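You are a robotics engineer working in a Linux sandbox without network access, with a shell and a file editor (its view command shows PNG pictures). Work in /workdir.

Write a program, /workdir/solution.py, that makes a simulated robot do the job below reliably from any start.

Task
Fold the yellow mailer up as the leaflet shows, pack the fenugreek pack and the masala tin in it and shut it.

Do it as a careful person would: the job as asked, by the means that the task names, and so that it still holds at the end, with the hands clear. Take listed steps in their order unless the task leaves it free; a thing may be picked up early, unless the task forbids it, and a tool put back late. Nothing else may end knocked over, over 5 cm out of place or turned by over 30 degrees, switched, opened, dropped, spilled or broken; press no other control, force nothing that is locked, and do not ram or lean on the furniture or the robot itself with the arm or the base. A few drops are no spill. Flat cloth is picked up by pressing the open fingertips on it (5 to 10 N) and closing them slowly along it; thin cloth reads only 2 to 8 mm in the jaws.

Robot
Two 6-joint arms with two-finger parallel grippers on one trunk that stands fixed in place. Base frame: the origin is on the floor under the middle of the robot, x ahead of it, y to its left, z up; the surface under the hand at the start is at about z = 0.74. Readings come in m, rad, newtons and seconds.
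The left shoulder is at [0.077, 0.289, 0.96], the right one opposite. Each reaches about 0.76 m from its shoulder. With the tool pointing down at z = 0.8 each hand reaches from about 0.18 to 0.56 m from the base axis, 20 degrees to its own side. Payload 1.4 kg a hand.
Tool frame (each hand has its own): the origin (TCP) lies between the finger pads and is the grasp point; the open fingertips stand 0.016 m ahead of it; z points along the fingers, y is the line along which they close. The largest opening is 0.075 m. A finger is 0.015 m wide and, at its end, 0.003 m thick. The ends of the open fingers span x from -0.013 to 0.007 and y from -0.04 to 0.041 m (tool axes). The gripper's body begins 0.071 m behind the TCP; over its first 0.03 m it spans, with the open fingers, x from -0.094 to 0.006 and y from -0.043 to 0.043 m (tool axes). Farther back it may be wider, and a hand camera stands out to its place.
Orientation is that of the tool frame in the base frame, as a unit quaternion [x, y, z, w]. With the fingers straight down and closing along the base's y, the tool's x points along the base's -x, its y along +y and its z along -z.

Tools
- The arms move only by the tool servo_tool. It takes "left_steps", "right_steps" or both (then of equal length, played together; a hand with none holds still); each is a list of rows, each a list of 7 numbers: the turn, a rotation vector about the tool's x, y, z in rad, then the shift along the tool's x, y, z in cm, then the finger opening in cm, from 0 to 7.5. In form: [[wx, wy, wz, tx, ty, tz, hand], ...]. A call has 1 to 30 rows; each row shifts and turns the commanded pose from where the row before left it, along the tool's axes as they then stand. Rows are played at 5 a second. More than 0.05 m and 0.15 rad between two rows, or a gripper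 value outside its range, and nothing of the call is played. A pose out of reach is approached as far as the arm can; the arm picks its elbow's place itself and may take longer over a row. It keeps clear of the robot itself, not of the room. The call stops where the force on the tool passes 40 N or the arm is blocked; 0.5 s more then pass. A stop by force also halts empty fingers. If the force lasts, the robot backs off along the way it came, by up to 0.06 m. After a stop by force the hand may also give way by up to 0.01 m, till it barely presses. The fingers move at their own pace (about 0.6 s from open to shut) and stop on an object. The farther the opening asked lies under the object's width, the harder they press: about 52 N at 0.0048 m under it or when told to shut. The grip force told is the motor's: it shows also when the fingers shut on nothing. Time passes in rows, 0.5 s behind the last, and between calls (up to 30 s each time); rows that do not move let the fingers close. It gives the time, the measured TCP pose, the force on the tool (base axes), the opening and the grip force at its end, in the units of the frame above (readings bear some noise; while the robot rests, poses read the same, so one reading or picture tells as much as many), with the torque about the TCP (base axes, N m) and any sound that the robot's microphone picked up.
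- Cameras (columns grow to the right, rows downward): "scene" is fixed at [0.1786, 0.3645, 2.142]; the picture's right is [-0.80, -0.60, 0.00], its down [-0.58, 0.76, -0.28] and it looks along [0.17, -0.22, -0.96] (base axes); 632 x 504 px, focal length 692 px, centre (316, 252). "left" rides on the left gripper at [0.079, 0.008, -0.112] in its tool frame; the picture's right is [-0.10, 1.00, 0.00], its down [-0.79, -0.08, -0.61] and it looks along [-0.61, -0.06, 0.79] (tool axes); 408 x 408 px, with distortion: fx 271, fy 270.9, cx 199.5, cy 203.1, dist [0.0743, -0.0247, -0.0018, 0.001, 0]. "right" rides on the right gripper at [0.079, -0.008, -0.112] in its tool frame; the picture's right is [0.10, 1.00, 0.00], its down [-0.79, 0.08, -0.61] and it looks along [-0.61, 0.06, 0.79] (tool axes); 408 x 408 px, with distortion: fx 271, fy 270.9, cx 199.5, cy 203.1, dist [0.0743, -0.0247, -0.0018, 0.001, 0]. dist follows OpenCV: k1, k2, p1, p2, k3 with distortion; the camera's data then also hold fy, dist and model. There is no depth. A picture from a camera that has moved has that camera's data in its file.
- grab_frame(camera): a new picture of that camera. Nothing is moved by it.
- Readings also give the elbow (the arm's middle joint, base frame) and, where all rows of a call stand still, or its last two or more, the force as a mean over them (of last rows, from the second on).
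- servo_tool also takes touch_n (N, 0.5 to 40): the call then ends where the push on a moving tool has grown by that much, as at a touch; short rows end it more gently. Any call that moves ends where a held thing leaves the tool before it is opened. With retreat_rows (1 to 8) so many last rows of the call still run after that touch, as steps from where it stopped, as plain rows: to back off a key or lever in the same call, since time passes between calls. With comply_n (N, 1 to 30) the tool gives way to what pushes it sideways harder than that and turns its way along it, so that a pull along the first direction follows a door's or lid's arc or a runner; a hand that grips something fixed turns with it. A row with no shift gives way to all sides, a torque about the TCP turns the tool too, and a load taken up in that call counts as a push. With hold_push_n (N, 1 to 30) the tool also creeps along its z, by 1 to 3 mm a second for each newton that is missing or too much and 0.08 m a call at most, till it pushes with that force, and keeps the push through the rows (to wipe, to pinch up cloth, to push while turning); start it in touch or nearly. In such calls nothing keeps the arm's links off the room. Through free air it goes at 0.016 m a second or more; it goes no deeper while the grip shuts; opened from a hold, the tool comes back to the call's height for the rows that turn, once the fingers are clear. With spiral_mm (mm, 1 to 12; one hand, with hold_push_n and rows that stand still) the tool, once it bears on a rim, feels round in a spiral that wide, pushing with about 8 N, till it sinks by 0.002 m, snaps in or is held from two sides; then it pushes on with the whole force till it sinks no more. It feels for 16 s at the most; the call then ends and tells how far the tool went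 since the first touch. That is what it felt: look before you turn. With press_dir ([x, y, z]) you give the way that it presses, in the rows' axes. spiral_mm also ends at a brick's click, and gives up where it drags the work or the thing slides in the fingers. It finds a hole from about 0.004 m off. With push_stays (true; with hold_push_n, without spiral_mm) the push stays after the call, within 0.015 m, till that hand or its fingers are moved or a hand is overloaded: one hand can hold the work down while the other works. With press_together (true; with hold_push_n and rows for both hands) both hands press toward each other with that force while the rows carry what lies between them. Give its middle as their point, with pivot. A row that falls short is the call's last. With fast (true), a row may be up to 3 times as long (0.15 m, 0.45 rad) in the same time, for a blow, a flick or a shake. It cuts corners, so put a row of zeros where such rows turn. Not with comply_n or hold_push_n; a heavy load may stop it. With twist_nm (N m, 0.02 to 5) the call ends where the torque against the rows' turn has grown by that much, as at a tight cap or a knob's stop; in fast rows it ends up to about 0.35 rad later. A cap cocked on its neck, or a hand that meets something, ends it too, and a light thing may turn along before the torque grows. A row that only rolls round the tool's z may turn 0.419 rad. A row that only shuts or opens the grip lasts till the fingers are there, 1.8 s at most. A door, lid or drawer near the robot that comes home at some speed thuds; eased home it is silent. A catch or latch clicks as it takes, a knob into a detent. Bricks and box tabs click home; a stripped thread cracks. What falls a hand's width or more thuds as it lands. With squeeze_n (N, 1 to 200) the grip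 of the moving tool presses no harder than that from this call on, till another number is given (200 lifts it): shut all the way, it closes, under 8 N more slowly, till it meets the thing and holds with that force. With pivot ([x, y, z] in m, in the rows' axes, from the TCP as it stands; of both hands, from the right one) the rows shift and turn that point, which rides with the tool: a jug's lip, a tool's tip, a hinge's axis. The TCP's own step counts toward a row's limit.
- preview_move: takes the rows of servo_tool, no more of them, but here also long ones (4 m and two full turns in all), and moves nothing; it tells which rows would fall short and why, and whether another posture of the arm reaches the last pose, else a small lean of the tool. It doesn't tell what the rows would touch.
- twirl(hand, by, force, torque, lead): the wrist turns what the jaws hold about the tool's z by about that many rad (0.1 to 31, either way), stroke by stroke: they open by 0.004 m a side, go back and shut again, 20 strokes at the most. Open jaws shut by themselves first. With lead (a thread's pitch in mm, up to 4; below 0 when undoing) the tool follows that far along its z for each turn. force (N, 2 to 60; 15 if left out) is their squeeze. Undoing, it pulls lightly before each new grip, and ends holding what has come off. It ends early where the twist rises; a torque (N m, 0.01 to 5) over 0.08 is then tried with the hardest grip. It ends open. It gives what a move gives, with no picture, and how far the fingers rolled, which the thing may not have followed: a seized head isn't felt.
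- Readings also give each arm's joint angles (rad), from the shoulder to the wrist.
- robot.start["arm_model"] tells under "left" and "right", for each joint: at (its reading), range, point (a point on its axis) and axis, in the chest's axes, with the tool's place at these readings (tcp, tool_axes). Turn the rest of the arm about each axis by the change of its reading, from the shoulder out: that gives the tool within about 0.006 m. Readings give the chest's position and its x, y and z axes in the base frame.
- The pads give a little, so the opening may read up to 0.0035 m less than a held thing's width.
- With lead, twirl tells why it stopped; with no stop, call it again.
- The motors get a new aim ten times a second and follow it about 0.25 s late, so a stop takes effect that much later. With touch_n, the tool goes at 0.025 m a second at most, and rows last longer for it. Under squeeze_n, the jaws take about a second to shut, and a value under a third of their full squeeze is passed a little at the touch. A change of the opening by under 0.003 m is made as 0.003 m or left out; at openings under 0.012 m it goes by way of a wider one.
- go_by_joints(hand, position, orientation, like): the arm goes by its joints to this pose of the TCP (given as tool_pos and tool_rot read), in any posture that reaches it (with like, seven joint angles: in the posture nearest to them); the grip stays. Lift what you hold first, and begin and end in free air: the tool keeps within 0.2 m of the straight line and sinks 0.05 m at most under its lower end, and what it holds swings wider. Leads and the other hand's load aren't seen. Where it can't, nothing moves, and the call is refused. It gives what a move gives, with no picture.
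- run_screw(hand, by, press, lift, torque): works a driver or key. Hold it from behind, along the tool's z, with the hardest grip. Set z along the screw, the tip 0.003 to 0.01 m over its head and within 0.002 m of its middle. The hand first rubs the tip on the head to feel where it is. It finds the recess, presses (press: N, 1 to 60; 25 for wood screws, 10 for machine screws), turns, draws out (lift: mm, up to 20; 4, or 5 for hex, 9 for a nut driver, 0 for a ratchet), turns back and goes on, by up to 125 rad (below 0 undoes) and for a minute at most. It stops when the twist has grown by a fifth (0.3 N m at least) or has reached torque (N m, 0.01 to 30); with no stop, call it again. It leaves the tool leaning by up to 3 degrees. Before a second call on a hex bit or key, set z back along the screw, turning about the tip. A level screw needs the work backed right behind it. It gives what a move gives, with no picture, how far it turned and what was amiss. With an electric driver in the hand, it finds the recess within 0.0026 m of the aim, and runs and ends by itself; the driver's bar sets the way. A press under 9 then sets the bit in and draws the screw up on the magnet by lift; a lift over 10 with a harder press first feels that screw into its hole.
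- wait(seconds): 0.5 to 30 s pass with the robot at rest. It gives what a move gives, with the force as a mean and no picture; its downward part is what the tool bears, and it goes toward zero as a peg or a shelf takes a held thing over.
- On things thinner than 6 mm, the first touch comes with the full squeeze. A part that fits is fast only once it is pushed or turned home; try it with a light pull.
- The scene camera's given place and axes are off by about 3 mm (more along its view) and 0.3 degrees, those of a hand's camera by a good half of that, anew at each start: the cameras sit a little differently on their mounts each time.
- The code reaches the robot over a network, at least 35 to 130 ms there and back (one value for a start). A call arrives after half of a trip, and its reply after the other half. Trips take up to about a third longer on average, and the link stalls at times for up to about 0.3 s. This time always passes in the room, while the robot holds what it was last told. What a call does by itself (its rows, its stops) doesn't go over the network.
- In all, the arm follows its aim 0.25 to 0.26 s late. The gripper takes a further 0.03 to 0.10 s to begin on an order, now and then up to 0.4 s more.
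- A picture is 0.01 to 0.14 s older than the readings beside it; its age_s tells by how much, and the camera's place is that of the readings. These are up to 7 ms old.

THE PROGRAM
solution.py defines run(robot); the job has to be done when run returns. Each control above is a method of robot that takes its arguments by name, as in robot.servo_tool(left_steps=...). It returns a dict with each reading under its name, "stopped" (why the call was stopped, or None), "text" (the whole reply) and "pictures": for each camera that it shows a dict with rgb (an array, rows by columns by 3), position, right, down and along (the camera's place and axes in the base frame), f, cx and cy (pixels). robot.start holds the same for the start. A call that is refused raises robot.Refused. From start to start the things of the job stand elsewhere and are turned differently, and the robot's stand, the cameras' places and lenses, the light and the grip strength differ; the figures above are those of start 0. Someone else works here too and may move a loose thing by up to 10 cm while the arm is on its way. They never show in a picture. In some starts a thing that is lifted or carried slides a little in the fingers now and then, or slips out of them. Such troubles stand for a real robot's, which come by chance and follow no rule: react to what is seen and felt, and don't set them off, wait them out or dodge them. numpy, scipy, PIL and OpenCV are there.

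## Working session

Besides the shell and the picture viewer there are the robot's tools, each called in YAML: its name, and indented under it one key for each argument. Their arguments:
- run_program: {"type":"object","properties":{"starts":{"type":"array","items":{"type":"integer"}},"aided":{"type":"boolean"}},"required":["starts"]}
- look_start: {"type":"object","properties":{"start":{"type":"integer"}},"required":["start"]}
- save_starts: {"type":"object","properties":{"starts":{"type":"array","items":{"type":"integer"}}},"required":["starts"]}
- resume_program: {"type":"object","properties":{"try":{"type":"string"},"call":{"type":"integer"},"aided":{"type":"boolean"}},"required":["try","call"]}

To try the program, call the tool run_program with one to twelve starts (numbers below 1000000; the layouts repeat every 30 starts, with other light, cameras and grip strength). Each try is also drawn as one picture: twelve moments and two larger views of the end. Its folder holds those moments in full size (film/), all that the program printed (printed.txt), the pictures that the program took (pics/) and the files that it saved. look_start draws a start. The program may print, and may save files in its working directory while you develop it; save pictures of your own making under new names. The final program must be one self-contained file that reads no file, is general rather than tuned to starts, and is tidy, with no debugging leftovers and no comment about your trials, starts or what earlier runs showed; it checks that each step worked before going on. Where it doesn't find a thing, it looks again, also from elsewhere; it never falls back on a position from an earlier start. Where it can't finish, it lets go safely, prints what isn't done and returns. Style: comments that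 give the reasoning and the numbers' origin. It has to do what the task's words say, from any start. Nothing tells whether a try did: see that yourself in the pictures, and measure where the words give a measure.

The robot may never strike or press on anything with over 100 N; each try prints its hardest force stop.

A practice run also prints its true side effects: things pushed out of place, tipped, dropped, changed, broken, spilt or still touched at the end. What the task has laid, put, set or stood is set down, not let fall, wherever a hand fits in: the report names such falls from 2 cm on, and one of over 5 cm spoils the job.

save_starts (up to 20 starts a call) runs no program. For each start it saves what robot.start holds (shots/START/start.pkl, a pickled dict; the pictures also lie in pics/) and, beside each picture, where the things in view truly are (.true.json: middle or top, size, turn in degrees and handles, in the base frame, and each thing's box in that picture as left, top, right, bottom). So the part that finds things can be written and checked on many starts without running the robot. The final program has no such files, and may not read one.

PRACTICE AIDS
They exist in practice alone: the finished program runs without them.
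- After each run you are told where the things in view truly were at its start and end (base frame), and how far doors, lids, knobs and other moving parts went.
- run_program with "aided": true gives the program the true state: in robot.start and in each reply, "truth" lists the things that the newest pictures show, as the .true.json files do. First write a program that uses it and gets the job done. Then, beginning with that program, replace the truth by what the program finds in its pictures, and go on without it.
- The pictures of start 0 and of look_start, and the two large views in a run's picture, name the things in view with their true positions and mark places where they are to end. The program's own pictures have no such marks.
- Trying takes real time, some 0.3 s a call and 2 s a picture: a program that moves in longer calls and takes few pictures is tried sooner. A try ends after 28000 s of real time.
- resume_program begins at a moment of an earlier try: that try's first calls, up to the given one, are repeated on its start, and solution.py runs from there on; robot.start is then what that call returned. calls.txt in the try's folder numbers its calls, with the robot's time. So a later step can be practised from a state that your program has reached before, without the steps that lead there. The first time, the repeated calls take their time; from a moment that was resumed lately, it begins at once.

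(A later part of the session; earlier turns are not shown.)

```bash
cd /workdir; cat src/b_ways.py
```

```text
# ---------------------------------------------------------------- ways of using a hand on the box
class Trouble(Exception):
    """A step went wrong in a way that looking again and retrying may mend."""


class Slip(Trouble):
    """The robot has felt something leave the jaws."""


class Ways:
    """Alternatives for one hand.  Each is a few key poses in the floor's frame, one for each stage; a stage is
    (angles of the creases, jaw opening, panels that the fingers may touch)."""

    def __init__(self, options, stages, press=0):
        self.stages, self.press, self.barred = stages, press, {}
        poses = np.array([o[0] for o in options]).reshape(max(len(options), 1), -1, 4, 4)
        room = np.min(moved(poses, CORNERS)[..., 2], axis=(1, 2), initial=99) - 6
        clouds = [cloud(stage[0]) for stage in stages]
        for i, (points, (_, opening, touching)) in enumerate(zip(clouds, stages) if options else ()):
            live = np.flatnonzero(room > 1)
            raised = points[:, 2] > 2
            free = ~np.isin(DOT_PANEL[raised], [INDEX[name] for name in touching])
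            for part in np.array_split(live, len(live) // 100 + 1):
                local = moved(inverse(poses[part, i % poses.shape[1]]), points[raised]).astype(np.float32)
                gap = np.minimum(body_gap(local).min(-1, initial=99) - 3,
                                 finger_gap(local[:, free], opening).min(-1, initial=99))
                room[part] = np.minimum(room[part], gap - HALF)
        keep = np.flatnonzero(room[:len(options)] > 1)
        if not len(keep):
            raise Trouble('the card leaves no room for the hand')
        self.poses, self.room = poses[keep], room[keep]
        self.merit = np.minimum(self.room, 12) / 12 - np.array([options[i][1] for i in keep])
        self.details = [options[i][2] for i in keep]
        self.trees = [cKDTree(points) for points in (clouds if poses.shape[1] > 1 else [np.vstack(clouds)])]

    def reach(self, hand, box, spare, some=slice(None)):
        """Scores and joint angles of the ways with the box there, and which of them this arm can follow."""
        poses = box @ self.poses[some]
        q, margin = hand.roughly(poses)
        margin = np.minimum(margin, 0.08 + (trunk_gap(poses) - 5 - self.press * 0.7) / 120).min(-1, initial=9)
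        score = self.merit[some] + np.minimum(margin, 0.35) / 0.35
        if self.press:
            score -= np.maximum(softness(hand.side, q[:, 0]) * 16 - 8, 0) / 10
        if self.barred:
            margin = margin - 9 * self.barred[hand.side][some]
        return score, q, np.flatnonzero((margin > spare) & (abs(np.diff(q, axis=1)).max((1, 2), initial=0) < 1.7))

    def unhindered(self, box, ground, some):
        return ground.above(moved(box @ self.poses[some], HULL)).min((1, 2), initial=99) > 3

    def hope(self, hand, box, ground):
        """A quick guess at the best score, from a sample of the ways."""
        some = np.argsort(-self.merit)[::len(self.merit) // 100 + 1]
        score, _, good = self.reach(hand, box, 0.13, some)
        return score[good[self.unhindered(box, ground, some[good])]].max(initial=-9)

    def ranked(self, hand, box, ground, spare, most=100):
        """(score, index, joints) of the ways that this arm can follow with its links clear of the card, best first."""
        side = hand.side
        score, q, good = self.reach(hand, box, spare)
        if self.press:
            tips = moved(box @ self.poses[good, 0], TIP + np.outer((-1, 1), Y) * self.stages[0][1] / 2)
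            good = good[tips[..., 0].min(-1) > ground.edge + 12]
        good = good[np.argsort(-score[good])[:most]]
        aimed = forward(side, q[good] - levers(side, q[good], TIP)[..., 2] * self.press / STIFFNESS)[0]
        good = good[self.unhindered(box, ground, good) & (trunk_gap(aimed).min(-1) > 12)]
        links = moved(inverse(box), bones(forward(side, q[good])[1])[..., 8:, :])
        gap = np.min([tree.query(links[:, i], distance_upper_bound=LINK + 20)[0].min(-1)
                      for i, tree in enumerate(self.trees)], 0) - LINK
        score[good] -= np.maximum(20 - gap, 0) / 40
        return [(score[i], i, q[i]) for i in sorted(good[gap > 0], key=lambda i: -score[i])]


def pointing(along, across, tip):
    """Tool pose with the fingers along one direction, closing along another, the fingertip at a point."""
    return frame(np.array([np.cross(across, along), across, along]).T, tip) @ shift(-TIP)


def upright(heading, aside, ahead, tip=(0, 0, 0)):
    """Fingers down with the camera toward heading, then the wrist leaned toward +v (ahead) and +u (aside)."""
    lean = spin(Y, np.radians(aside)) @ spin(X, np.radians(-ahead))
    return pointing(lean @ -Z, lean @ (sin(heading), -cos(heading), 0), tip)


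LEANS = [(a, b) for a in (-45, -30, -15, 0, 15, 30, 45) for b in (-40, -25, -10, 5, 20) if np.hypot(a, b) < 53]


def blend(a, b, part):
    return {name: a.get(name, 0) * (1 - part) + b.get(name, 0) * part for name in {*a, *b}}


def between(path, part):
    """The creases' angles some part of the way along a list of states."""
    i = min(int(part * (len(path) - 1)), len(path) - 2)
    return blend(path[i], path[i + 1], part * (len(path) - 1) - i)


class Bite:
    """Jaws from above across a wall that lies flat or nearly, to be tilted about its crease.  A flat wall is taken by
    its ear, with the inner finger in the cut beside it; a wall that has risen stops the inner finger itself."""

    def __init__(self, name, along, camera, lean, risen):
        point, self.out, axis = crease(name)
        self.point, self.camera, self.lean = point + abs(axis) * along, axis * camera, lean
        near, far = (3.5, 59.3) if abs(along) > 100 else (1, 63)
        self.first = min(risen / 4, 5)
        self.middle, self.span = np.array([(near + far) / 2, far - near]) * cos(risen - self.first)

    def pose(self, tilt, height=1):
        up, out = Z * cos(tilt) - self.out * sin(tilt), self.out * cos(tilt) + Z * sin(tilt)
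        along = -up * cos(self.lean) - self.camera * sin(self.lean)
        across = np.cross(along, self.camera * cos(self.lean) - up * sin(self.lean))
        return pointing(along, across, self.point + out * self.middle + Z * height)


def bite_ways(name, angles, places, touching, tilt):
    risen, options = angles.get(name, 0), []
    for along in places:
        for camera in (1, -1):
            for lean in (12, 18, 25, 33) if abs(along) > 100 else (-22, -11, 0, 12, 24, 34):
                bite = Bite(name, along, camera, lean, risen)
                options.append(([bite.pose(angle) for angle in (bite.first, tilt / 2, tilt)], abs(lean - 16) / 80, bite))
    return Ways(options, [(angles, 75, touching)] + [({**angles, name: risen + angle}, bite.span, touching) for angle in (tilt / 2, tilt)], 20)


def grasps(name, depth):
    """Tool poses on the flat blank that pinch a panel about depth deep, across any stretch of its free edge."""
    for angle in range(0, 360, 15):
        along = np.array([cos(angle), sin(angle), 0])
        for point, normal in zip(*rim(OUTLINE[name], 16)):
            tip = point + along * depth
            before = point - np.outer((3, 12, 25), along)
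            if normal @ along < -0.7 and outside(name, tip) < -12 and \
                    all((outside(other, before) > 1).all() for other in NAMES):
                for across in (Z, -Z):
                    yield pointing(along, across, tip), 0.5 * (1 + normal @ along)


def pinch_ways(name, path, entry=None, also=(), holds=None, depth=22):
    """Pinch a panel and carry it through a list of states.  With entry, the open jaws come in as they would for that
    state, and shutting them bends the panel there from the first state."""
    i = INDEX[name]
    start = entry or path[0]
    parts = np.linspace(0, 1, 5)
    states = [between([start] + path[1:], part) for part in parts]
    frames = np.array([folded(state)[i] for state in states])
    first = folded(path[0])[i]
    options = []
    for grasp, cost in holds or grasps(name, depth):
        near = frames[0] @ grasp
        near[:3, 3] += moved(first @ grasp, TIP - 10 * Z) - moved(near, TIP - 10 * Z)
        poses = [near @ shift(-(depth + 18) * Z), near, *(frames @ grasp)]
        options.append((poses, cost, grasp))
    return Ways(options, [(path[0], 44, also)] * 2 + [(state, 3, (name, *also)) for state in states])


def pins(spots):
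    return lambda path: hold_ways(path, spots)


def hold_ways(path, spots):
    """One shut hand presses the blank on the table, at one of these (u, v, cost)."""
    poses = [(upright(heading, *lean), np.hypot(*lean) / 150) for heading in range(0, 360, 30) for lean in LEANS]
    options = [([shift((u, v, HALF)) @ pose], cost + more, None)
               for u, v, cost in spots for pose, more in poses]
    return Ways(options, [(between(path, part), 0, ()) for part in np.linspace(1, 0, 11)], 16)


def grip_ways(path):
    """One hand holds the box by its front wall, which it keeps upright."""
    first, *rest = [{**state, 'front wall': 87} for state in path]
    return pinch_ways('front wall', [path[0], *rest], first)


FINGER_EDGES = np.array([(x, y, z) for z in np.arange(16, -40, -2.)
                         for x in (np.interp(z, FINGER[:, 0], FINGER[:, 1]), FINGER_BACK)
                         for y in (0, np.interp(z, FINGER[:, 0], FINGER[:, 2]))])
SHUT_EDGES = np.vstack([FINGER_EDGES, FINGER_EDGES * (1, -1, 1)])


def behind(name, panel, spot, hand, edges=SHUT_EDGES, face=1):
    """The hand, turned as given, with its fingertip at a spot of a panel and then drawn back till it only just
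    touches the panel's underside (face -1: its upper side)."""
    pose = shift(moved(panel, flat(spot))) @ hand
    local = moved(inverse(panel) @ pose, edges)
    depth = np.where(outside(name, local) < 0, face * local[..., 2], 0).max(-1) + HALF
    return shift(-face * depth[..., None] * panel[:3, 2]) @ pose


def facing(path):
    """1 where a path folds the card further, -1 where it opens it."""
    return np.sign(max((goal - path[0].get(name, 0) for name, goal in path[-1].items()), key=abs))


def pushing(path, spot, hand, sway, part):
    """Pose some part of the way through a push; the hand sways by (aside, ahead) degrees over the whole of it."""
    name, first, later = spot[0], np.array(spot[1]), np.array(spot[-1])
    hand = turn(Y, sway[0] * part) @ turn(X, -sway[1] * part) @ hand
    return behind(name, folded(between(path, part))[INDEX[name]], first + (later - first) * min(4 * part, 1), hand, face=facing(path))


def push_ways(path, spots, touching=(), sways=((0, 0),), leans=LEANS):
    """Shut fingers push the card through a list of states.  spots: a panel and the (u, v) where they bear at first,
    and later."""
    parts = np.linspace(0, 1, 7)
    states = [between(path, part) for part in parts]
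    hands = np.array([upright(heading, *lean) for heading in range(0, 360, 30) for lean in leans])
    options = []
    for spot in spots:
        panels = np.array([folded(state)[INDEX[spot[0]]] for state in states]) @ frame(np.diag([1, facing(path), facing(path)]))
        for sway in sways:
            poses = np.stack([pushing(path, spot, hands, sway, part) for part in parts], 1)
            # Fingers that have to move along their own length towards the wrist would only slide off the edge.
            slip = -(poses[..., :3, 2] * panels[:, :3, 2]).sum(-1).min(1)
            # Where the shaft bears on the panel's edge instead of the tip on its face, the push has other levers.
            aloof = -moved(inverse(panels) @ poses, TIP)[:, :3, 2].min(1)
            cost = (1 + poses[..., 2, 2].mean(1)) / 2 + np.maximum(slip - 0.3, 0) + np.maximum(aloof - 8, 0) / 12
            clear = shift(-10 * panels[0, :3, 2]) @ poses[:, :1]
            poses = np.concatenate([clear @ shift(-45 * Z), clear, poses], 1)
            good = (slip < 0.9) & (moved(poses, TIP)[..., 2].min(1) > 2)
            options += [(poses[i], cost[i] + np.hypot(*sway) / 300, (spot, hands[i], sway)) for i in np.flatnonzero(good)]
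    names = {spot[0] for spot in spots}
    return Ways(options, [(path[0], 0, ()), (path[0], 0, names)] + [(state, 0, (*names, *touching)) for state in states])


class Roll:
    """The inner fingertip takes a side wall from the table up, over the top and down inside the box.  Pushed at its
    far end, the card gives at one crease after the other, from the floor outward, each time where the lever is
    longest.  On the way the jaws open, so that the outer finger backs the wall, and at the end they squeeze it."""
    # Outer wall, wall top and inner wall (degrees); the fingertip's distance from the inner wall's crease; the hand's
    # lean; the outer finger's distance from the upright wall; the shift toward the front that keeps the hand off the
    # lid's wing.
    RAISE = [(8, 0, 0, 52, 48, 0, 0), (35, 3, 3, 48, 48, 0, 0), (65, 3, 3, 47, 48, 0, 0), (92, 5, 5, 46, 42, 0, 0)]
    OVER = [(40, 0, 0, 36, 44, 0, 20), (65, 3, 3, 36, 44, 0, 20), (91, 6, 5, 35, 40, 10, 20), (91, 22, 12, 33, 36, 22, 20),
            (91, 55, 14, 26, 28, 20, 20), (90, 72, 15, 20, 21, 14, 20), (90, 88, 16, 19, 16, 9, 20),
            (90, 90, 40, 28, 2, 3, 14), (90, 90, 66, 44, -13, 0, 4), (90, 76, 104, 44, -13, 0, 0), (90, 90, 90, 44, -2, 0, 0)]

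    def __init__(self, keys, side, angles, along, heading, ahead):
        self.side, self.angles, self.heading, self.ahead = side, angles, heading, ahead
        self.names = [side + part for part in (' outer wall', ' wall top', ' inner wall')]
        now = [angles.get(name, 0) for name in self.names]
        self.flat = now[0] < 12
        self.keys = np.array(keys, float)
        self.keys[:, -1] = along - self.keys[:, -1]
        if self.flat:
            self.keys[0, -1] = -28
        else:
            # Creases that were bent before keep what they have, and the fingertip starts a little behind the card.
            self.keys[:, :3] = np.maximum(self.keys[:, :3], np.minimum(now, 90))
            self.keys[0, 0] = now[0] - 5

    def at(self, step):
        """Pose, opening, the inner wall's axes and state at a key, or between two."""
        *angles, reach, lean, spare, along = (np.interp(step, range(len(self.keys)), column) for column in self.keys.T)
        state, name, sign = {**self.angles, **dict(zip(self.names, angles))}, self.names[2], SIGN[self.side]
        panel, spot = folded(state)[INDEX[name]], (sign * (173 + reach), along)
        hand = upright(self.heading, sign * lean, self.ahead)
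        tip = moved(panel, (*spot, -HALF))
        across = 104.7 + spare - sign * tip[0]
        opening = np.clip(across / cos(lean) if lean > 0 else across * cos(lean) - (64.6 - tip[2]) * sin(lean), 0, 72)
        inner = np.array([1, -np.sign(hand[0, 1] * sign), 1])
        gap = Y * inner * opening / 2
        edges = FINGER_EDGES * inner + gap if opening else SHUT_EDGES
        return behind(name, panel, spot, hand @ shift(-gap), edges), opening, panel[:3, :3], state


def roll_ways(keys, side, angles):
    options, touching = [], [side + part for part in (' inner wall', ' wall top', ' outer wall', ' front ear', ' back ear')]
    for along in (-24, -16, -8, 0, 12, 24):
        for heading in (-90,) if keys is Roll.OVER else range(0, 360, 30):
            for ahead in (-38, -31, -24, -15, -5, 5):
                roll = Roll(keys, side, angles, along, heading, ahead)
                stops = [roll.at(i) for i in range(len(keys))]
                outset = shift((22 * SIGN[side], 0, 0) * np.array(roll.flat)) @ stops[0][0] @ shift(-35 * Z)
                options.append(([outset] + [stop[0] for stop in stops], abs(along) / 80 + abs(ahead) / 150, roll))
    return Ways(options, [(angles, stops[0][1], touching)] + [(state, opening, touching) for _, opening, _, state in stops])


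class Astride:
    """Open jaws astride the ridge between lid and flap.  Keys: the angles of lid and flap; the rear fingertip's
    distance from the ridge and its gap to the lid; the same for the front fingertip and the flap."""

    def __init__(self, keys, angles, along, heading, aside):
        self.keys, self.angles, self.along, self.hand = np.array(keys, float), angles, along, upright(heading, aside, 0)

    def at(self, step):
        """Pose, opening, the flap's axes and state at a key, or between two."""
        lid, flap, back, off_lid, down, off_flap = (np.interp(step, range(len(self.keys)), column) for column in self.keys.T)
        state = {**self.angles, 'lid': lid, 'flap': flap}
        panels = folded(state)[[INDEX['lid'], INDEX['flap']]]
        rear, front = carried(panels, [0, 1], np.array([(self.along, 243 - back, -HALF - off_lid), (self.along, 243 + down, -HALF - off_flap)]))
        across = rear - front
        pose = shift((rear + front) / 2) @ frame(spin(X, np.arctan2(across[2], across[1]))) @ self.hand
        return pose, np.linalg.norm(across), panels[1, :3, :3], state


def astride_ways(keys, angles):
    options = []
    for along in (-30, 0, 30):
        for heading in (0, 180):
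            for aside in (-30, -20, -10, 0, 10, 20, 30):
                way = Astride(keys, angles, along, heading, aside)
                stops = [way.at(i) for i in range(len(keys))]
                options.append(([stops[0][0] @ shift(-25 * Z)] + [stop[0] for stop in stops], abs(along) / 80 + abs(aside) / 50, way))
    return Ways(options, [(angles, stops[0][1], ())] + [(state, opening, ('lid', 'flap', 'front wall')) for _, opening, _, state in stops])


def side_grip(size, lean, roll, flip):
    """Tool pose in an item's frame, whose origin is the middle of its underside: jaws across its width, with the
    lower fingertip 3 mm above the underside."""
    return upright(180 * flip, lean, roll, (0, 0, 3 + abs(sin(roll)) * size[1] / 2))


GRIPS = [(lean, flip) for lean in (-36, -24, -12, 0, 12, 24, 36) for flip in (0, 1)]


def place_ways(angles, size, rest):
    """Lower an item into the box on to this height, its length along the box's."""
    options = []
    for lean, flip in GRIPS:
        for v in (-8, 0):
            for yaw in (-8, 0, 8, 172, 180, 188):
                pose = shift((0, v, rest)) @ turn(Z, yaw) @ side_grip(size, lean, 0, flip)
                poses = [shift((82 - rest) * part * Z) @ pose for part in (1, 0.5, 0)]
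                options.append((poses, abs(lean) / 90 + abs(sin(yaw)), GRIPS.index((lean, flip))))
    return Ways(options, [(angles, size[1] + 8, ())] * 3)


CORE = np.array([(-44, 0, -130), (-44, 0, -80), (-22, 0, -30), (0, 0, 0), (30, 0, -120), (85, 0, -120.)])
GIRTH = np.r_[[52] * 15, [41] * 3, 48, 57, 47, 22, 22, 22]
APART = GIRTH[:, None] + GIRTH
APART[-len(CORE):, -len(CORE):] = -99
SKIN = np.vstack([BULK, finger_points(0), finger_points(60)])


def arms_gap(side, q, other_q):
    """Room between two arms, for all their postures.  The girths include the margin that the robot keeps."""
    pose, points = forward(side, q)
    other_pose, other_points = forward(other(side), other_q)
    mine = np.concatenate([bones(points), moved(pose, CORE)], -2)
    links = np.linalg.norm(mine[..., None, :] - np.vstack([bones(other_points), moved(other_pose, CORE)]), axis=-1) - APART
    local = moved(inverse(pose), moved(other_pose, SKIN))
    return np.minimum(links.min((-1, -2)), np.minimum(body_gap(local), finger_gap(local, 0)).min(-1) - 10)


def other(side):
    return LEFT if side == RIGHT else RIGHT


def choose(hands, box, ground, work, hold=None, spare=0.08):
    """Best (score, side, way of working, way of holding) with the box there, or None."""
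    best = None
    for side in SIDES:
        workers = work.ranked(hands[side], box, ground, spare)
        holders = hold.ranked(hands[other(side)], box, ground, spare) if hold and workers else []
        for score, i, q in workers[:8]:
            j = None
            if hold:
                if not holders:
                    break
                held = np.array([h[2][-1] for h in holders[:100]])
                gaps = np.min([arms_gap(other(side), held, at) for at in q], 0)
                total = np.array([h[0] for h in holders[:100]]) + np.minimum(gaps, 40) / 40 - 99 * (gaps < 13)
                score, j = score + total.max() - 3, holders[total.argmax()][1]
            if score > -50 and (best is None or score > best[0]):
                best = (score, side, i, j)
    return best
```

```bash
cd /workdir; cat src/c_motion.py; cat dev/d_aid.py dev/z_run.py dev/x_main.py dev/dry.py
```

```text
# ---------------------------------------------------------------- moving the arms
FRICTION = np.array([7, 21, 16, 12, 15, 14]) / 1000
SWEEP = np.array([350, 350, 300, 200, 170, 90])
NO_FORCE = np.zeros(3)


def joint_distance(a, b):
    return np.linalg.norm((a - b) * SWEEP, axis=-1)


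class Hand:
    """One arm.  goal: the joint angles it should rest at; aim: those it is told, which lie beyond the goal by the
    joints' friction and by the give that makes the wanted force."""

    def __init__(self, side, reading):
        self.side, self.opening = side, reading[side + '_gripper_width'] * 1000
        self.fault, self.doubt = np.zeros(9), np.diag(np.square([1.2, 1.2, 1.2, 2.5, 2.5, 2.5, 6, 6, 1.5]))
        self.twist, self.offset = np.eye(3), np.zeros(3)
        self.seat, self.seats, self.load = np.zeros(3), [], np.zeros((0, 3))
        self.read(reading)
        self.restart()

    def read(self, reading):
        self.q = joints_of(self.side, reading)
        self.width = reading[self.side + '_gripper_width'] * 1000
        self.force = np.array(reading[self.side + '_ft_force'])
        self.read_pose = frame(Rotation.from_quat(reading[self.side + '_tool_rot']).as_matrix(),
                               np.array(reading[self.side + '_tool_pos']) * 1000)

    def restart(self):
        self.aim, self.goal, self.give = self.q, self.q, np.zeros(6)

    def placed(self, q):
        """Where the tool and the links truly are at these readings."""
        pose, points = forward(self.side, q + np.radians(self.fault[:6]))
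        return frame(self.twist @ pose[..., :3, :3], pose[..., :3, 3] + self.fault[6:] + self.offset), points + self.fault[6:]

    def pose(self):
        return self.placed(self.q)[0]

    def roughly(self, pose):
        q = backward(self.side, shift(-self.fault[6:]) @ pose)[0] - np.radians(self.fault[:6])
        return q, np.minimum(q - LOW, HIGH - q).min(-1)

    def joints_for(self, pose):
        return self.roughly(frame(self.twist.T @ pose[:3, :3], pose[:3, 3] - self.offset))

    def effects(self):
        """How the tool turns (degrees) and shifts (mm) with each fault."""
        axes, anchors = hinges(self.side, self.q)
        return np.block([[axes.T, np.zeros((3, 3))], [np.radians(np.cross(axes, self.pose()[:3, 3] - anchors)).T, np.eye(3)]])

    def spread(self):
        return self.effects() @ self.doubt @ self.effects().T + np.diag(np.square([0.5] * 3 + [2] * 3))

    def learn(self, error, left):
        """A picture has shown the tool off by this error, but for the covariance left.  What the faults can explain
        of it holds everywhere; the rest holds around here."""
        pose, spread = self.pose(), self.spread()
        gain = self.doubt @ self.effects().T @ np.linalg.inv(spread)
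        self.fault = self.fault + gain @ error
        self.doubt = self.doubt - gain @ (spread - left) @ gain.T + np.diag(np.square([0.04] * 6 + [0.2] * 3))
        now = self.pose()
        self.twist = from_rotvec(np.radians(error[:3])) @ pose[:3, :3] @ now[:3, :3].T @ self.twist
        self.offset = self.offset + pose[:3, 3] + error[3:] - now[:3, 3]

    def track(self, stops, point, step, swing):
        """(joints, opening, give) row by row; the tool's point goes straight from stop to stop."""
        pose, opening, give, out = self.placed(self.goal)[0], self.opening, self.give, []
        for target, wanted, force in stops:
            wanted = opening if wanted is None else wanted
            a, b = moved(pose, point), moved(target, point)
            rotvec = to_rotvec(pose[:3, :3].T @ target[:3, :3])
            low = moved(target, finger_points(wanted))[:, 2].min() < TABLE + 15
            count = int(np.ceil(max(np.linalg.norm(b - a) / step, np.linalg.norm(rotvec) / swing,
                                    low * (a - b)[2] / 8, 1)))
            for part in np.arange(1, count + 1) / count:
                q, margin = self.joints_for(frame(pose[:3, :3] @ from_rotvec(rotvec * part), a + (b - a) * part)
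                                            @ shift(-np.asarray(point)))
                if margin < -0.02:
                    raise Trouble(f'the {self.side} arm does not reach there')
                share = min(1, 14 / (softness(self.side, q) * np.linalg.norm(force) + 1e-6))
                out.append((q, opening + (wanted - opening) * part,
                            give * (1 - part) + levers(self.side, q, point) @ force * share / STIFFNESS * part))
            pose, opening, give = target, wanted, out[-1][2]
        return out

    def rows(self, track):
        """A joint that moves is led by its friction; the lead builds up within the first few mrad."""
        rows = []
        for q, opening, give in track:
            lead = self.aim - self.goal - self.give
            lead = np.clip(lead + 8 * (q + give - self.goal - self.give),
                           np.minimum(lead, -FRICTION), np.maximum(lead, FRICTION))
            self.goal, self.give, self.opening = q, give, opening
            rows += self.rows_to(q + give + lead)
        return rows

    def rows_to(self, aim):
        aim = np.clip(aim, LOW + 0.004, HIGH - 0.004)
        start, end = forward(self.side, self.aim)[0], forward(self.side, aim)[0]
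        rotvec, way = to_rotvec(start[:3, :3].T @ end[:3, :3]), end[:3, 3] - start[:3, 3]
        count = int(np.ceil(max(np.linalg.norm(way) / 49, np.linalg.norm(rotvec) / 0.148, 1)))
        self.aim = aim
        return [[*map(float, rotvec / count), *map(float, way @ start[:3, :3] @ from_rotvec(rotvec * i / count) / count / 10),
                 float(np.clip(self.opening / 10, 0, 7.5))] for i in range(count)]


class Rig:
    """Both arms, and what is known of the things around them."""

    def __init__(self, robot):
        self.robot = robot
        self.hands = {side: Hand(side, robot.start) for side in SIDES}
        self.box, self.angles = np.eye(4), {}
        self.ground, self.eye, self.holds, self.clicks = None, None, {}, 0
        self.random = np.random.default_rng(0)

    def heard(self, reply):
        self.clicks += reply['text'].count('click')
        for hand in self.hands.values():
            hand.read(reply)

    def play(self, hand, rows, hold=2, **options):
        rows = rows + [[0.] * 6 + [float(np.clip(hand.opening / 10, 0, 7.5))]] * hold
        for i in range(0, len(rows), 30):
            reply = self.robot.servo_tool(**{hand.side + '_steps': rows[i:i + 30]}, **options)
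            self.heard(reply)
            if reply['stopped'] or 'out of reach' in reply['text']:
                if reply['stopped']:
                    self.resume(self.hands[other(hand.side)])
                else:
                    self.start_afresh(hand)
                hand.restart()
                why = reply['stopped'] or 'out of reach'
                raise (Slip if 'left the tool' in why else Trouble)(f'the {hand.side} arm was stopped: {why}')

    def resume(self, hand):
        """A stop makes the robot drop its aim for the resting arm too."""
        aim, hand.aim = hand.aim, hand.q
        if hand.side in self.holds:
            self.heard(self.robot.servo_tool(**{hand.side + '_steps': hand.rows_to(aim)}))
        else:
            hand.restart()

    def start_afresh(self, hand):
        """After a row has fallen short, only a move to a given pose tells where the arm is being sent."""
        try:
            self.heard(self.robot.go_by_joints(
                hand=hand.side, position=list(hand.read_pose[:3, 3] / 1000 + 0.004 * Z),
                orientation=list(Rotation.from_matrix(hand.read_pose[:3, :3]).as_quat())))
        except self.robot.Refused:
            pass

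    def move(self, hand, stops, point=TIP, step=30, swing=0.09, hold=2, **options):
        """stops: poses in the floor's frame, or (pose, opening), or (pose, opening, force in the floor's axes)."""
        stops = [(*stop, NO_FORCE)[:3] if isinstance(stop, tuple) else (stop, None, NO_FORCE) for stop in stops]
        stops = [(self.box @ pose, opening, self.box[:3, :3] @ force) for pose, opening, force in stops]
        self.play(hand, hand.rows(hand.track(stops, point, step, swing)), hold, **options)

    def wait(self, seconds):
        for part in np.diff(np.linspace(0, seconds, int(np.ceil(seconds / 30)) + 1)):
            self.heard(self.robot.wait(seconds=float(part)))

    def at(self, hand):
        return inverse(self.box) @ hand.pose()

    def settle(self, hand, within=1.5, point=TIP):
        """Take up what the joints lack of their goal; one that has to turn back first crosses its friction."""
        way = np.sign(hand.aim - hand.goal - hand.give)
        for _ in range(4):
            lack = hand.goal - hand.q
            if np.linalg.norm(lack @ levers(hand.side, hand.q, point)) * 1000 < within:
                return
            lack *= abs(lack) > 0.0012
            back = (lack != 0) & (np.sign(lack) != way)
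            way = np.where(lack != 0, np.sign(lack), way)
            self.play(hand, hand.rows_to(hand.aim + lack + back * way * FRICTION * 1.1), 1)

    def shortfall(self, hand):
        """The further force (floor's axes) that it would take to bring the fingertips to their goal."""
        arms = levers(hand.side, hand.q, TIP)
        return np.linalg.solve(arms.T @ (arms / STIFFNESS[:, None]), (hand.goal - hand.q) @ arms) @ self.box[:3, :3]

    def insist(self, hand, way, first, last, most, **options):
        """Follow a way from one of its keys to another, half a key at a time, each time adding most of the force that
        was lacking.  That force turns with the card that is pushed."""
        push = NO_FORCE
        for step in np.arange(first, last, 0.5):
            stops = [way.at(step + more) for more in (0.125, 0.25, 0.375, 0.5)]
            with suppress(Slip):
                self.move(hand, [(pose, opening, axes @ push) for pose, opening, axes, _ in stops], step=12, hold=0, **options)
            push = push + 0.6 * self.shortfall(hand) @ stops[-1][2]
            push *= most / max(np.linalg.norm(push), most)

    def room(self, hand, q, things, opening):
        """Clearance (mm) of an arm in these postures from things, table, trunk and the other arm."""
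        pose, points = hand.placed(q)
        local = moved(inverse(pose), things).astype(np.float32)
        hull = moved(pose, np.vstack([CORNERS, finger_points(opening), hand.load]))
        lowest = np.minimum(hull[..., 2] - TABLE, self.ground.above(hull)).min(-1)
        tree = cKDTree(things)
        links, load = tree.query(bones(points)[..., 6:, :])[0].min(-1), tree.query(moved(pose, hand.load))[0].min(-1, initial=99)
        return np.minimum.reduce([np.minimum(body_gap(local), finger_gap(local, opening)).min(-1), lowest, load - 5,
                                  links - LINK, trunk_gap(pose) + 5, np.minimum(q - LOW, HIGH - q).min(-1) * 300,
                                  arms_gap(hand.side, q, self.hands[other(hand.side)].q)])

    def route(self, hand, end, opening):
        """Straight legs in joint space to a posture.  They may lead through postures that back off from either end
        and through others drawn at random.  The room asked for grows from what there is at the ends to 20 mm."""
        things = moved(self.box, cloud(self.angles))
        things = np.vstack([things[things[:, 2] > TABLE + 4], (0, 0, 0)])
        ends = np.array([hand.goal, end])
        least = np.array([self.room(hand, ends[i], things, w) for i, w in enumerate((hand.opening, opening))])

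        def roomy(q, wanted):
            far = joint_distance(q[:, None], ends)
            asked = np.minimum(wanted, (np.minimum(least * wanted / 28, least - 2) + wanted / 200 * far).min(-1))
            widths = np.interp(far[:, 0] / (far.sum(1) + 1e-6), (0.3, 0.7), (hand.opening, opening))
            return np.array([self.room(hand, one, things, w) for one, w in zip(q, widths)]) >= asked

        def free(a, b, wanted):
            q = np.linspace(a, b, int(joint_distance(a, b) / 20) + 3)[1:-1]
            return all(roomy(q[i::4], wanted).all() for i in (2, 0, 1, 3) if len(q) > i)

        poses, nodes, known = forward(hand.side, ends)[0], ends, {}
        vias = backward(hand.side, np.concatenate([backed for far in (40, 80, 130) for backed in
                                                   (shift(far * Z) @ poses, poses @ shift(-far * Z))]))[0]
        for spread, wanted in ((50, 20), (90, 20), (50, 20), (130, 12), (90, 12), (90, 7), (90, 7)):
            nodes = np.vstack([nodes, vias[roomy(vias, wanted)]])
            known = {leg: good for leg, good in known.items() if good}
            cost = joint_distance(nodes[:, None], nodes) + 60
            for _ in range(200):
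                for (i, j), good in known.items():
                    cost[i, j] = cost[j, i] = cost[i, j] * good
                before = dijkstra(cost, indices=1, return_predecessors=True)[1]
                if before[0] < 0:
                    break
                way = [0]
                while way[-1] != 1:
                    way.append(before[way[-1]])
                for leg in zip(way, way[1:]):
                    if leg not in known:
                        known[leg] = free(*nodes[list(leg)], wanted)
                    if not known[leg]:
                        break
                else:
                    return nodes[way[1:]]
            a, b = nodes[self.random.integers(len(nodes), size=(2, 30))]
            vias = a + (b - a) * self.random.random((30, 1)) + self.random.normal(0, spread, (30, 6)) / SWEEP
        raise Trouble(f'no free way for the {hand.side} arm')

    def travel(self, hand, pose, opening, pace=1.0, squeeze=200, tries=2):
        """Through free air to a pose in the base frame; the jaws change midway."""
        hand.twist, hand.offset = np.eye(3), np.zeros(3)
        end, margin = hand.joints_for(pose)
        if margin < 0:
            raise Trouble(f'the {hand.side} arm does not reach there')
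        track, start = [], hand.goal
        for via in self.route(hand, end, opening):
            poses = forward(hand.side, np.linspace(start, via, 9))[0]
            count = max(np.linalg.norm(np.diff(poses[:, :3, 3], axis=0), axis=1).sum() / 42,
                        np.linalg.norm(np.diff(poses[:, :3, :3], axis=0), axis=(1, 2)).sum() / 0.18) / pace
            track += [*np.linspace(start, via, int(count) + 2)[1:], via]
            start = via
        widths = np.interp(np.linspace(0, 1, len(track)), (0.3, 0.7), (hand.opening, opening))
        try:
            self.play(hand, hand.rows([(q, w, np.zeros(6)) for q, w in zip(track, widths)]), 1, squeeze_n=squeeze)
        except Trouble as trouble:
            if not tries or 'out of reach' not in str(trouble):
                raise
            self.travel(hand, pose, opening, pace / 2, squeeze, tries - 1)
        if tries and joint_distance(hand.q, hand.goal) > 30:
            note('desync', joint_distance(hand.q, hand.goal))
            hand.restart()
            self.travel(hand, pose, opening, pace, squeeze, tries - 1)
# ---- development stand-in for the sight layer: box pose and angles from the truth
import sys,os,glob,pickle; sys.path.insert(0,'/workdir')
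sys.path.insert(0,'/workdir/dev')
import card as _card, vis0 as _vis
np.set_printoptions(precision=1,suppress=True,linewidth=170)
_out=open('out.txt','w'); LOG=[]
def note(*a): print(*[x for x in a if x is not None],file=_out,flush=True)
def _short(n): return ''.join(w[0] for w in n.split()).upper()
def _old(n): return {'flap':'TF','floor':'B'}.get(n,_short(n.replace('wing','lid wing')))
class Spy:
    def __init__(s,robot): s.r=robot; s.start=robot.start; s.Refused=robot.Refused; s.n=0; s.ang={}; s.things={}; s.box=None; s.tilt=None; s.take(robot.start); s.last=robot.start
    def take(s,r):
        for t in r.get('truth',[]):
            k=t['name'].replace('yellow mailer ','').replace('lid wing','wing').replace('tuck ',''); s.things[k]=t
            if 'now' in t: s.ang[k]=t['now']
            if k=='yellow mailer': s.box=lying(t['centre'][0]*1000,t['centre'][1]*1000,t['yaw']); s.tilt=t.get('tilt'); s.z=t['centre'][2]*1000
    def __getattr__(s,k):
        def call(**kw):
            r=getattr(s.r,k)(**kw); s.n+=1; s.take(r)
            if k=='grab_frame': LOG.append((s.n,kw['camera'],{a:b for a,b in s.last.items() if a!='pictures'},r,dict(s.ang),s.box))
            else:
                s.last=r; extra=[l for l in r['text'].split('\n') if not l.startswith(('t:','left_','right_','left joints','right joints','chest','stops so'))]
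                if extra or r['stopped']: note(s.n,'!!',extra)
            return r
        return call
def dryview(st):
    pic=dict(st['pictures']['scene']); v=View(pic,[Hand(h,st) for h in SIDES]); box=lying(*find_blank(v)[1])
    m=cv2.dilate((v.seen<.5).astype(np.uint8),disc(6))>0; ring=v.pixels(moved(box,np.array([(-200,180,0),(200,180,0),(-160,290,0),(160,290,0),(-210,110,0),(210,110,0.)])))
    pic['rgb']=pic['rgb'].copy(); pic['rgb'][m&(v.yellow<.4)]=np.median(sample(pic['rgb'],ring[None])[0],0)
    v=View(pic,[]); v.yellow=View(st['pictures']['scene'],[]).yellow; return v
class Sight(Rig):
    loud=True; said={}
    def keep(s):
        os.makedirs('st',exist_ok=True); d={k:v for k,v in s.__dict__.items() if k not in('robot','hands','ground')}
        if getattr(s,'dry',0): return
        if s.ground is not None and not os.path.exists('ground.pkl'+str(id(s.ground))): open('ground.pkl'+str(id(s.ground)),'w'); pickle.dump(s.ground.__dict__,open('st/ground.pkl','wb'))
        pickle.dump((d,{h:v.__dict__ for h,v in s.hands.items()},(s.robot.ang,s.robot.things)),open('st/%d.pkl'%s.robot.n,'wb'))
    def load(s,run,call,start='*'):
        d,hs,(a,t)=pickle.load(open(glob.glob('/workdir/runs/%03d_start%s'%(run,start))[0]+'/st/%d.pkl'%call,'rb')); s.__dict__.update(d)
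        s.ground=Ground.__new__(Ground); s.ground.__dict__.update(pickle.load(open(glob.glob('/workdir/runs/%03d_start%s'%(run,start))[0]+'/st/ground.pkl','rb')))
        for h in hs: s.hands[h].__dict__.update(hs[h])
        s.clicks=0; s.robot.ang=dict(a); s.robot.things=t; s.robot.n=call; s.robot.box=s.box; s.robot.take(s.robot.start); s.said={}
    def tell(s,P): z=-P[:3,2]; return '[%.0f %.0f %.0f h%.0f l%.0f,%.0f]'%(*moved(P,TIP),np.degrees(np.arctan2(P[1,0],P[0,0])),np.degrees(np.arcsin(z[0])),np.degrees(np.arcsin(z[1])))
    def news(s):
        r=s.robot; o=[]; d=place_of(inverse(s.box)@r.box)
        if abs(d).max()>1.6: o.append('B(%.0f %.0f %.0f)'%tuple(d))
        if getattr(r,'tilt',None): o.append('tilt%s'%r.tilt)
        ch={k:v for k,v in r.ang.items() if abs(v-s.said.get(k,0))>1.5}; s.said={**s.said,**ch}
        return ' '.join(o+['%s=%.0f'%(_old(k),v) for k,v in ch.items()])
    fine=0; snap=()
    def move(s,hand,stops,*a,**k):
        if s.fine and len(stops)>4 and not getattr(s,'dry',0):
            for i in range(0,len(stops),s.fine):
                s.move(hand,stops[i:i+s.fine],*a,**{**k,'hold':0})
                for c in s.snap: s.robot.grab_frame(camera=hand.side if c=='w' else c)
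            return
        try: super().move(hand,stops,*a,**k)
        finally:
            s.keep(); n=s.news()
            if (s.loud and not getattr(s,'dry',0)) or ('=' in n and not getattr(s,'quiet',0)): note(s.robot.n,hand.side[0],'%.0f %.0f %.0f'%tuple(moved(s.at(hand),TIP)),'F %.0f %.0f %.0f'%tuple(hand.force@s.box[:3,:3]),'w%.0f'%hand.width,n)
    def travel(s,hand,*a,**k): n=s.robot.n; super().travel(hand,*a,**k); s.keep()
    def route(s,hand,end,opening):
        try: return super().route(hand,end,opening)
        except Trouble:
            th=moved(s.box,cloud(s.angles)); th=th[th[:,2]>TABLE+4]
            for q,w in((hand.goal,hand.opening),(end,opening)):
                P,pt=hand.placed(q); loc=moved(inverse(P),th)
                note(' route',s.tell(inverse(s.box)@P),'room %.0f body %.0f finger %.0f links %.0f trunk %.0f joint %.0f arms %.0f'%(s.room(hand,q,th,w),body_gap(loc).min(),finger_gap(loc,w).min(),cKDTree(th).query(bones(pt)[6:])[0].min()-40,trunk_gap(P)+15,np.minimum(q-LOW,HIGH-q).min()*300,arms_gap(hand.side,q,s.hands[other(hand.side)].q)))
            raise
    def wait(s,t):
        super().wait(t); s.keep(); n=s.news()
        if '=' in n: note(s.robot.n,'wait',n)
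    def view(s,camera):
        pic=s.robot.grab_frame(camera=camera)['pictures'][camera]
        if pic is None: return dryview(s.robot.start) if camera=='scene' else None
        LOG[-1]+=({h:dict(v.__dict__) for h,v in s.hands.items()},s.box,dict(s.angles))
        return View(pic,s.hands.values(),s.hands.get(camera))
    def survey(s):
        s.view('scene')
        if getattr(s,'dry',0): s.robot.box=s.box; s.robot.ang.update(s.angles)
        n=s.news(); s.box=s.robot.box; s.angles={k:v for k,v in s.robot.ang.items()}
        for h in s.hands.values(): s.look(h,True)
        s.keep(); note(s.robot.n,'== t=%.0f'%s.robot.last['t'],place_of(s.box),n)
    def truly(s,name):
        t=s.robot.things[name]; return shift(np.array(t['centre'])*1000-9*Z)@turn(Z,t['yaw'])
    def find(s,name,hand=None,near=None):
        v=s.view(hand.side if hand else 'scene'); T=s.truly(name)
        if hand and v is not None:
            sc,p=find_item(v,name); M=shift((p[0],p[1],T[2,3]))@turn(Z,p[2]); d=place_of(inverse(T)@M); note(' item seen %.2f'%sc,d)
            if np.hypot(*d[:2])<30: return M@turn(Z,180*(abs(d[2])>90))
        return T
    def packed(s,name):
        if getattr(s,'dry',0): return name in s.angles
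        p=moved(inverse(s.box),s.truly(name)[:3,3]); return abs(p[0])<90 and abs(p[1])<60
    def look(s,hand,far=False):
        v=s.view(hand.side)
        if v is None: return
        s.box=s.robot.box; first=not hand.seats
        if hand.width>60:
            e=seat_of(v)
            if e is not None: hand.seats.append(e); hand.seat=np.median(hand.seats,axis=0); v=View(v.picture,s.hands.values(),hand)
        f=Fit([v],place_of(s.box),s.robot.ang,[.5,.5,.4]+[.5]*len(NAMES))
        try: f.refine((40,30)*first+(24,16,10,6,4,3,2,2))
        except Trouble: note('look: nothing'); return
        e=f.error(0); C=np.linalg.inv(f.sureness)[e,e]
        if f.met.mean()>.4: hand.learn(f.x[e],C); s.keep()
        if first or f.met.mean()<.5 or abs(f.x[e][3:]).max()>6: note(s.robot.n,'look',hand.side[0],f.x[e],'%.2f of %d'%(f.met.mean(),len(f.met)),hand.seat if first else None)
    def play(s,hand,rows,*a,**k):
        super().play(hand,rows,*a,**k)
        if getattr(s,'hist',None) is not None: s.hist.append(((hand.goal-hand.q)@levers(hand.side,hand.q,TIP)@s.box[:3,:3]*1000).round().astype(int).tolist())
    def settle(s,hand,*a,**k):
        s.hist=[((hand.goal-hand.q)@levers(hand.side,hand.q,TIP)@s.box[:3,:3]*1000).round().astype(int).tolist()]; super().settle(hand,*a,**k)
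        if len(s.hist)>2: note(s.robot.n,'settle',str(s.hist).replace(' ',''))
        s.hist=None
def which(g):
    from util import load
    p=[t for t in g.robot.start['truth'] if t['name']=='yellow mailer'][0]['centre'] if g.robot.start['truth'] else None
    return int(sys.argv[1]) if p is None else min(range(30),key=lambda s:min([np.linalg.norm(np.subtract(t['centre'],p)) for t in __import__('json').load(open(glob.glob('/workdir/shots/%d/pics/*scene.true.json'%s)[0]))['things'] if t['name']=='yellow mailer']+[9]))
def run(robot):
    g=Job(Spy(robot))
    try: main(g)
    except Trouble as e: note('TROUBLE',e); g.keep()
    finally: pickle.dump((robot.start,LOG),open('log.pkl','wb'))
DRY={'back wall not lifted':{BACK:20},'front wall not lifted':{FRONT:42},'front wall not up':{FRONT:84},'lid not lifted':{BACK:46},
 'back wall not up':{BACK:85,'lid':8},'left front ear not in':{'left front ear':78,FRONT:70},'right front ear not in':{'right front ear':78},
 'left back ear not in':{'left back ear':84,BACK:70},'right back ear not in':{'right back ear':84,BACK:65},
 'right wall not lifted':{'right outer wall':50,FRONT:83},'left wall not lifted':{'left outer wall':50},
 'right wall not locked':{'right outer wall':90,'right wall top':90,'right inner wall':90,'right front ear':90,'right back ear':90},
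 'left wall not locked':{'left outer wall':90,'left wall top':90,'left inner wall':90,'left front ear':90,'left back ear':90},
 PACK+' not packed':{PACK:1},TIN+' not packed':{TIN:1},'flap not bent':{'flap':53},'left wing not folded':{'left wing':88},'right wing not folded':{'right wing':88},'flap not folded':{'flap':95}}
def attempt(g,what,act,i):
    g.loud='locked' in what and i==0 and 'right' in what
    act(i)
    if getattr(g,'dry',0): g.angles.update(DRY[what]); g.robot.ang.update(g.angles)
Job.attempt=attempt
def main(g):
    g.loud=False
    g.get_bearings()
    if getattr(g,'dry',0): g.box=lying(*find_blank(View(g.robot.start['pictures']['scene'],[Hand(h,g.robot.start) for h in SIDES]))[1])
    g.raise_walls(); g.fold_ears(); g.lock_sides(); g.fill(); g.fold_flaps(); note('-- shut 0'); g.loud=True; g.shut()
# dry run: an ideal robot; the card does not move
import sys,os,pickle,runpy,glob,time,numpy as np
os.makedirs('/tmp/dry%s'%sys.argv[1:2][0:1].__repr__().strip("[]'"),exist_ok=True); os.chdir('/tmp/dry%s'%sys.argv[1:2].__repr__().strip("[]'")); sys.path.insert(0,'/workdir')
from util import load
G=runpy.run_path('/workdir/solution.py'); st,tr=load(int(sys.argv[1]) if len(sys.argv)>1 else 19); st['truth']=[]
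class Rb:
    start=st; Refused=Exception; T=0
    def servo_tool(s,**k): s.T+=.2*len(k.get('left_steps') or k.get('right_steps'))+.7; return dict(st,t=s.T,stopped=None,text='t:')
    def wait(s,seconds): s.T+=seconds; return dict(st,t=s.T,stopped=None,text='t:')
    def grab_frame(s,camera): return {'pictures':{camera:None}}
def heard(s,r):
    for h in s.hands.values(): h.q=h.goal; h.read_pose=G['forward'](h.side,h.q)[0]; h.width=max(h.opening,3) if h.opening<30 or h.opening>74 else (54 if h.opening<44.5 else h.opening+6)
G['Rig'].heard=heard; G['Sight'].loud=False; G['Sight'].dry=True; rb=Rb(); t=time.time(); g=G['Job'](G['Spy'](rb))
g.robot.things={k:v for k,v in tr.items() if 'yellow' not in k}
try: G['main'](g); ok='dry ok'
except G['Trouble'] as e: ok='TROUBLE %s'%e
print(''.join(l for l in open('out.txt') if '==' not in l and ' F ' not in l),end=''); print(ok,'%.0f s sim, %.0f s cpu'%(rb.T,time.time()-t))
```

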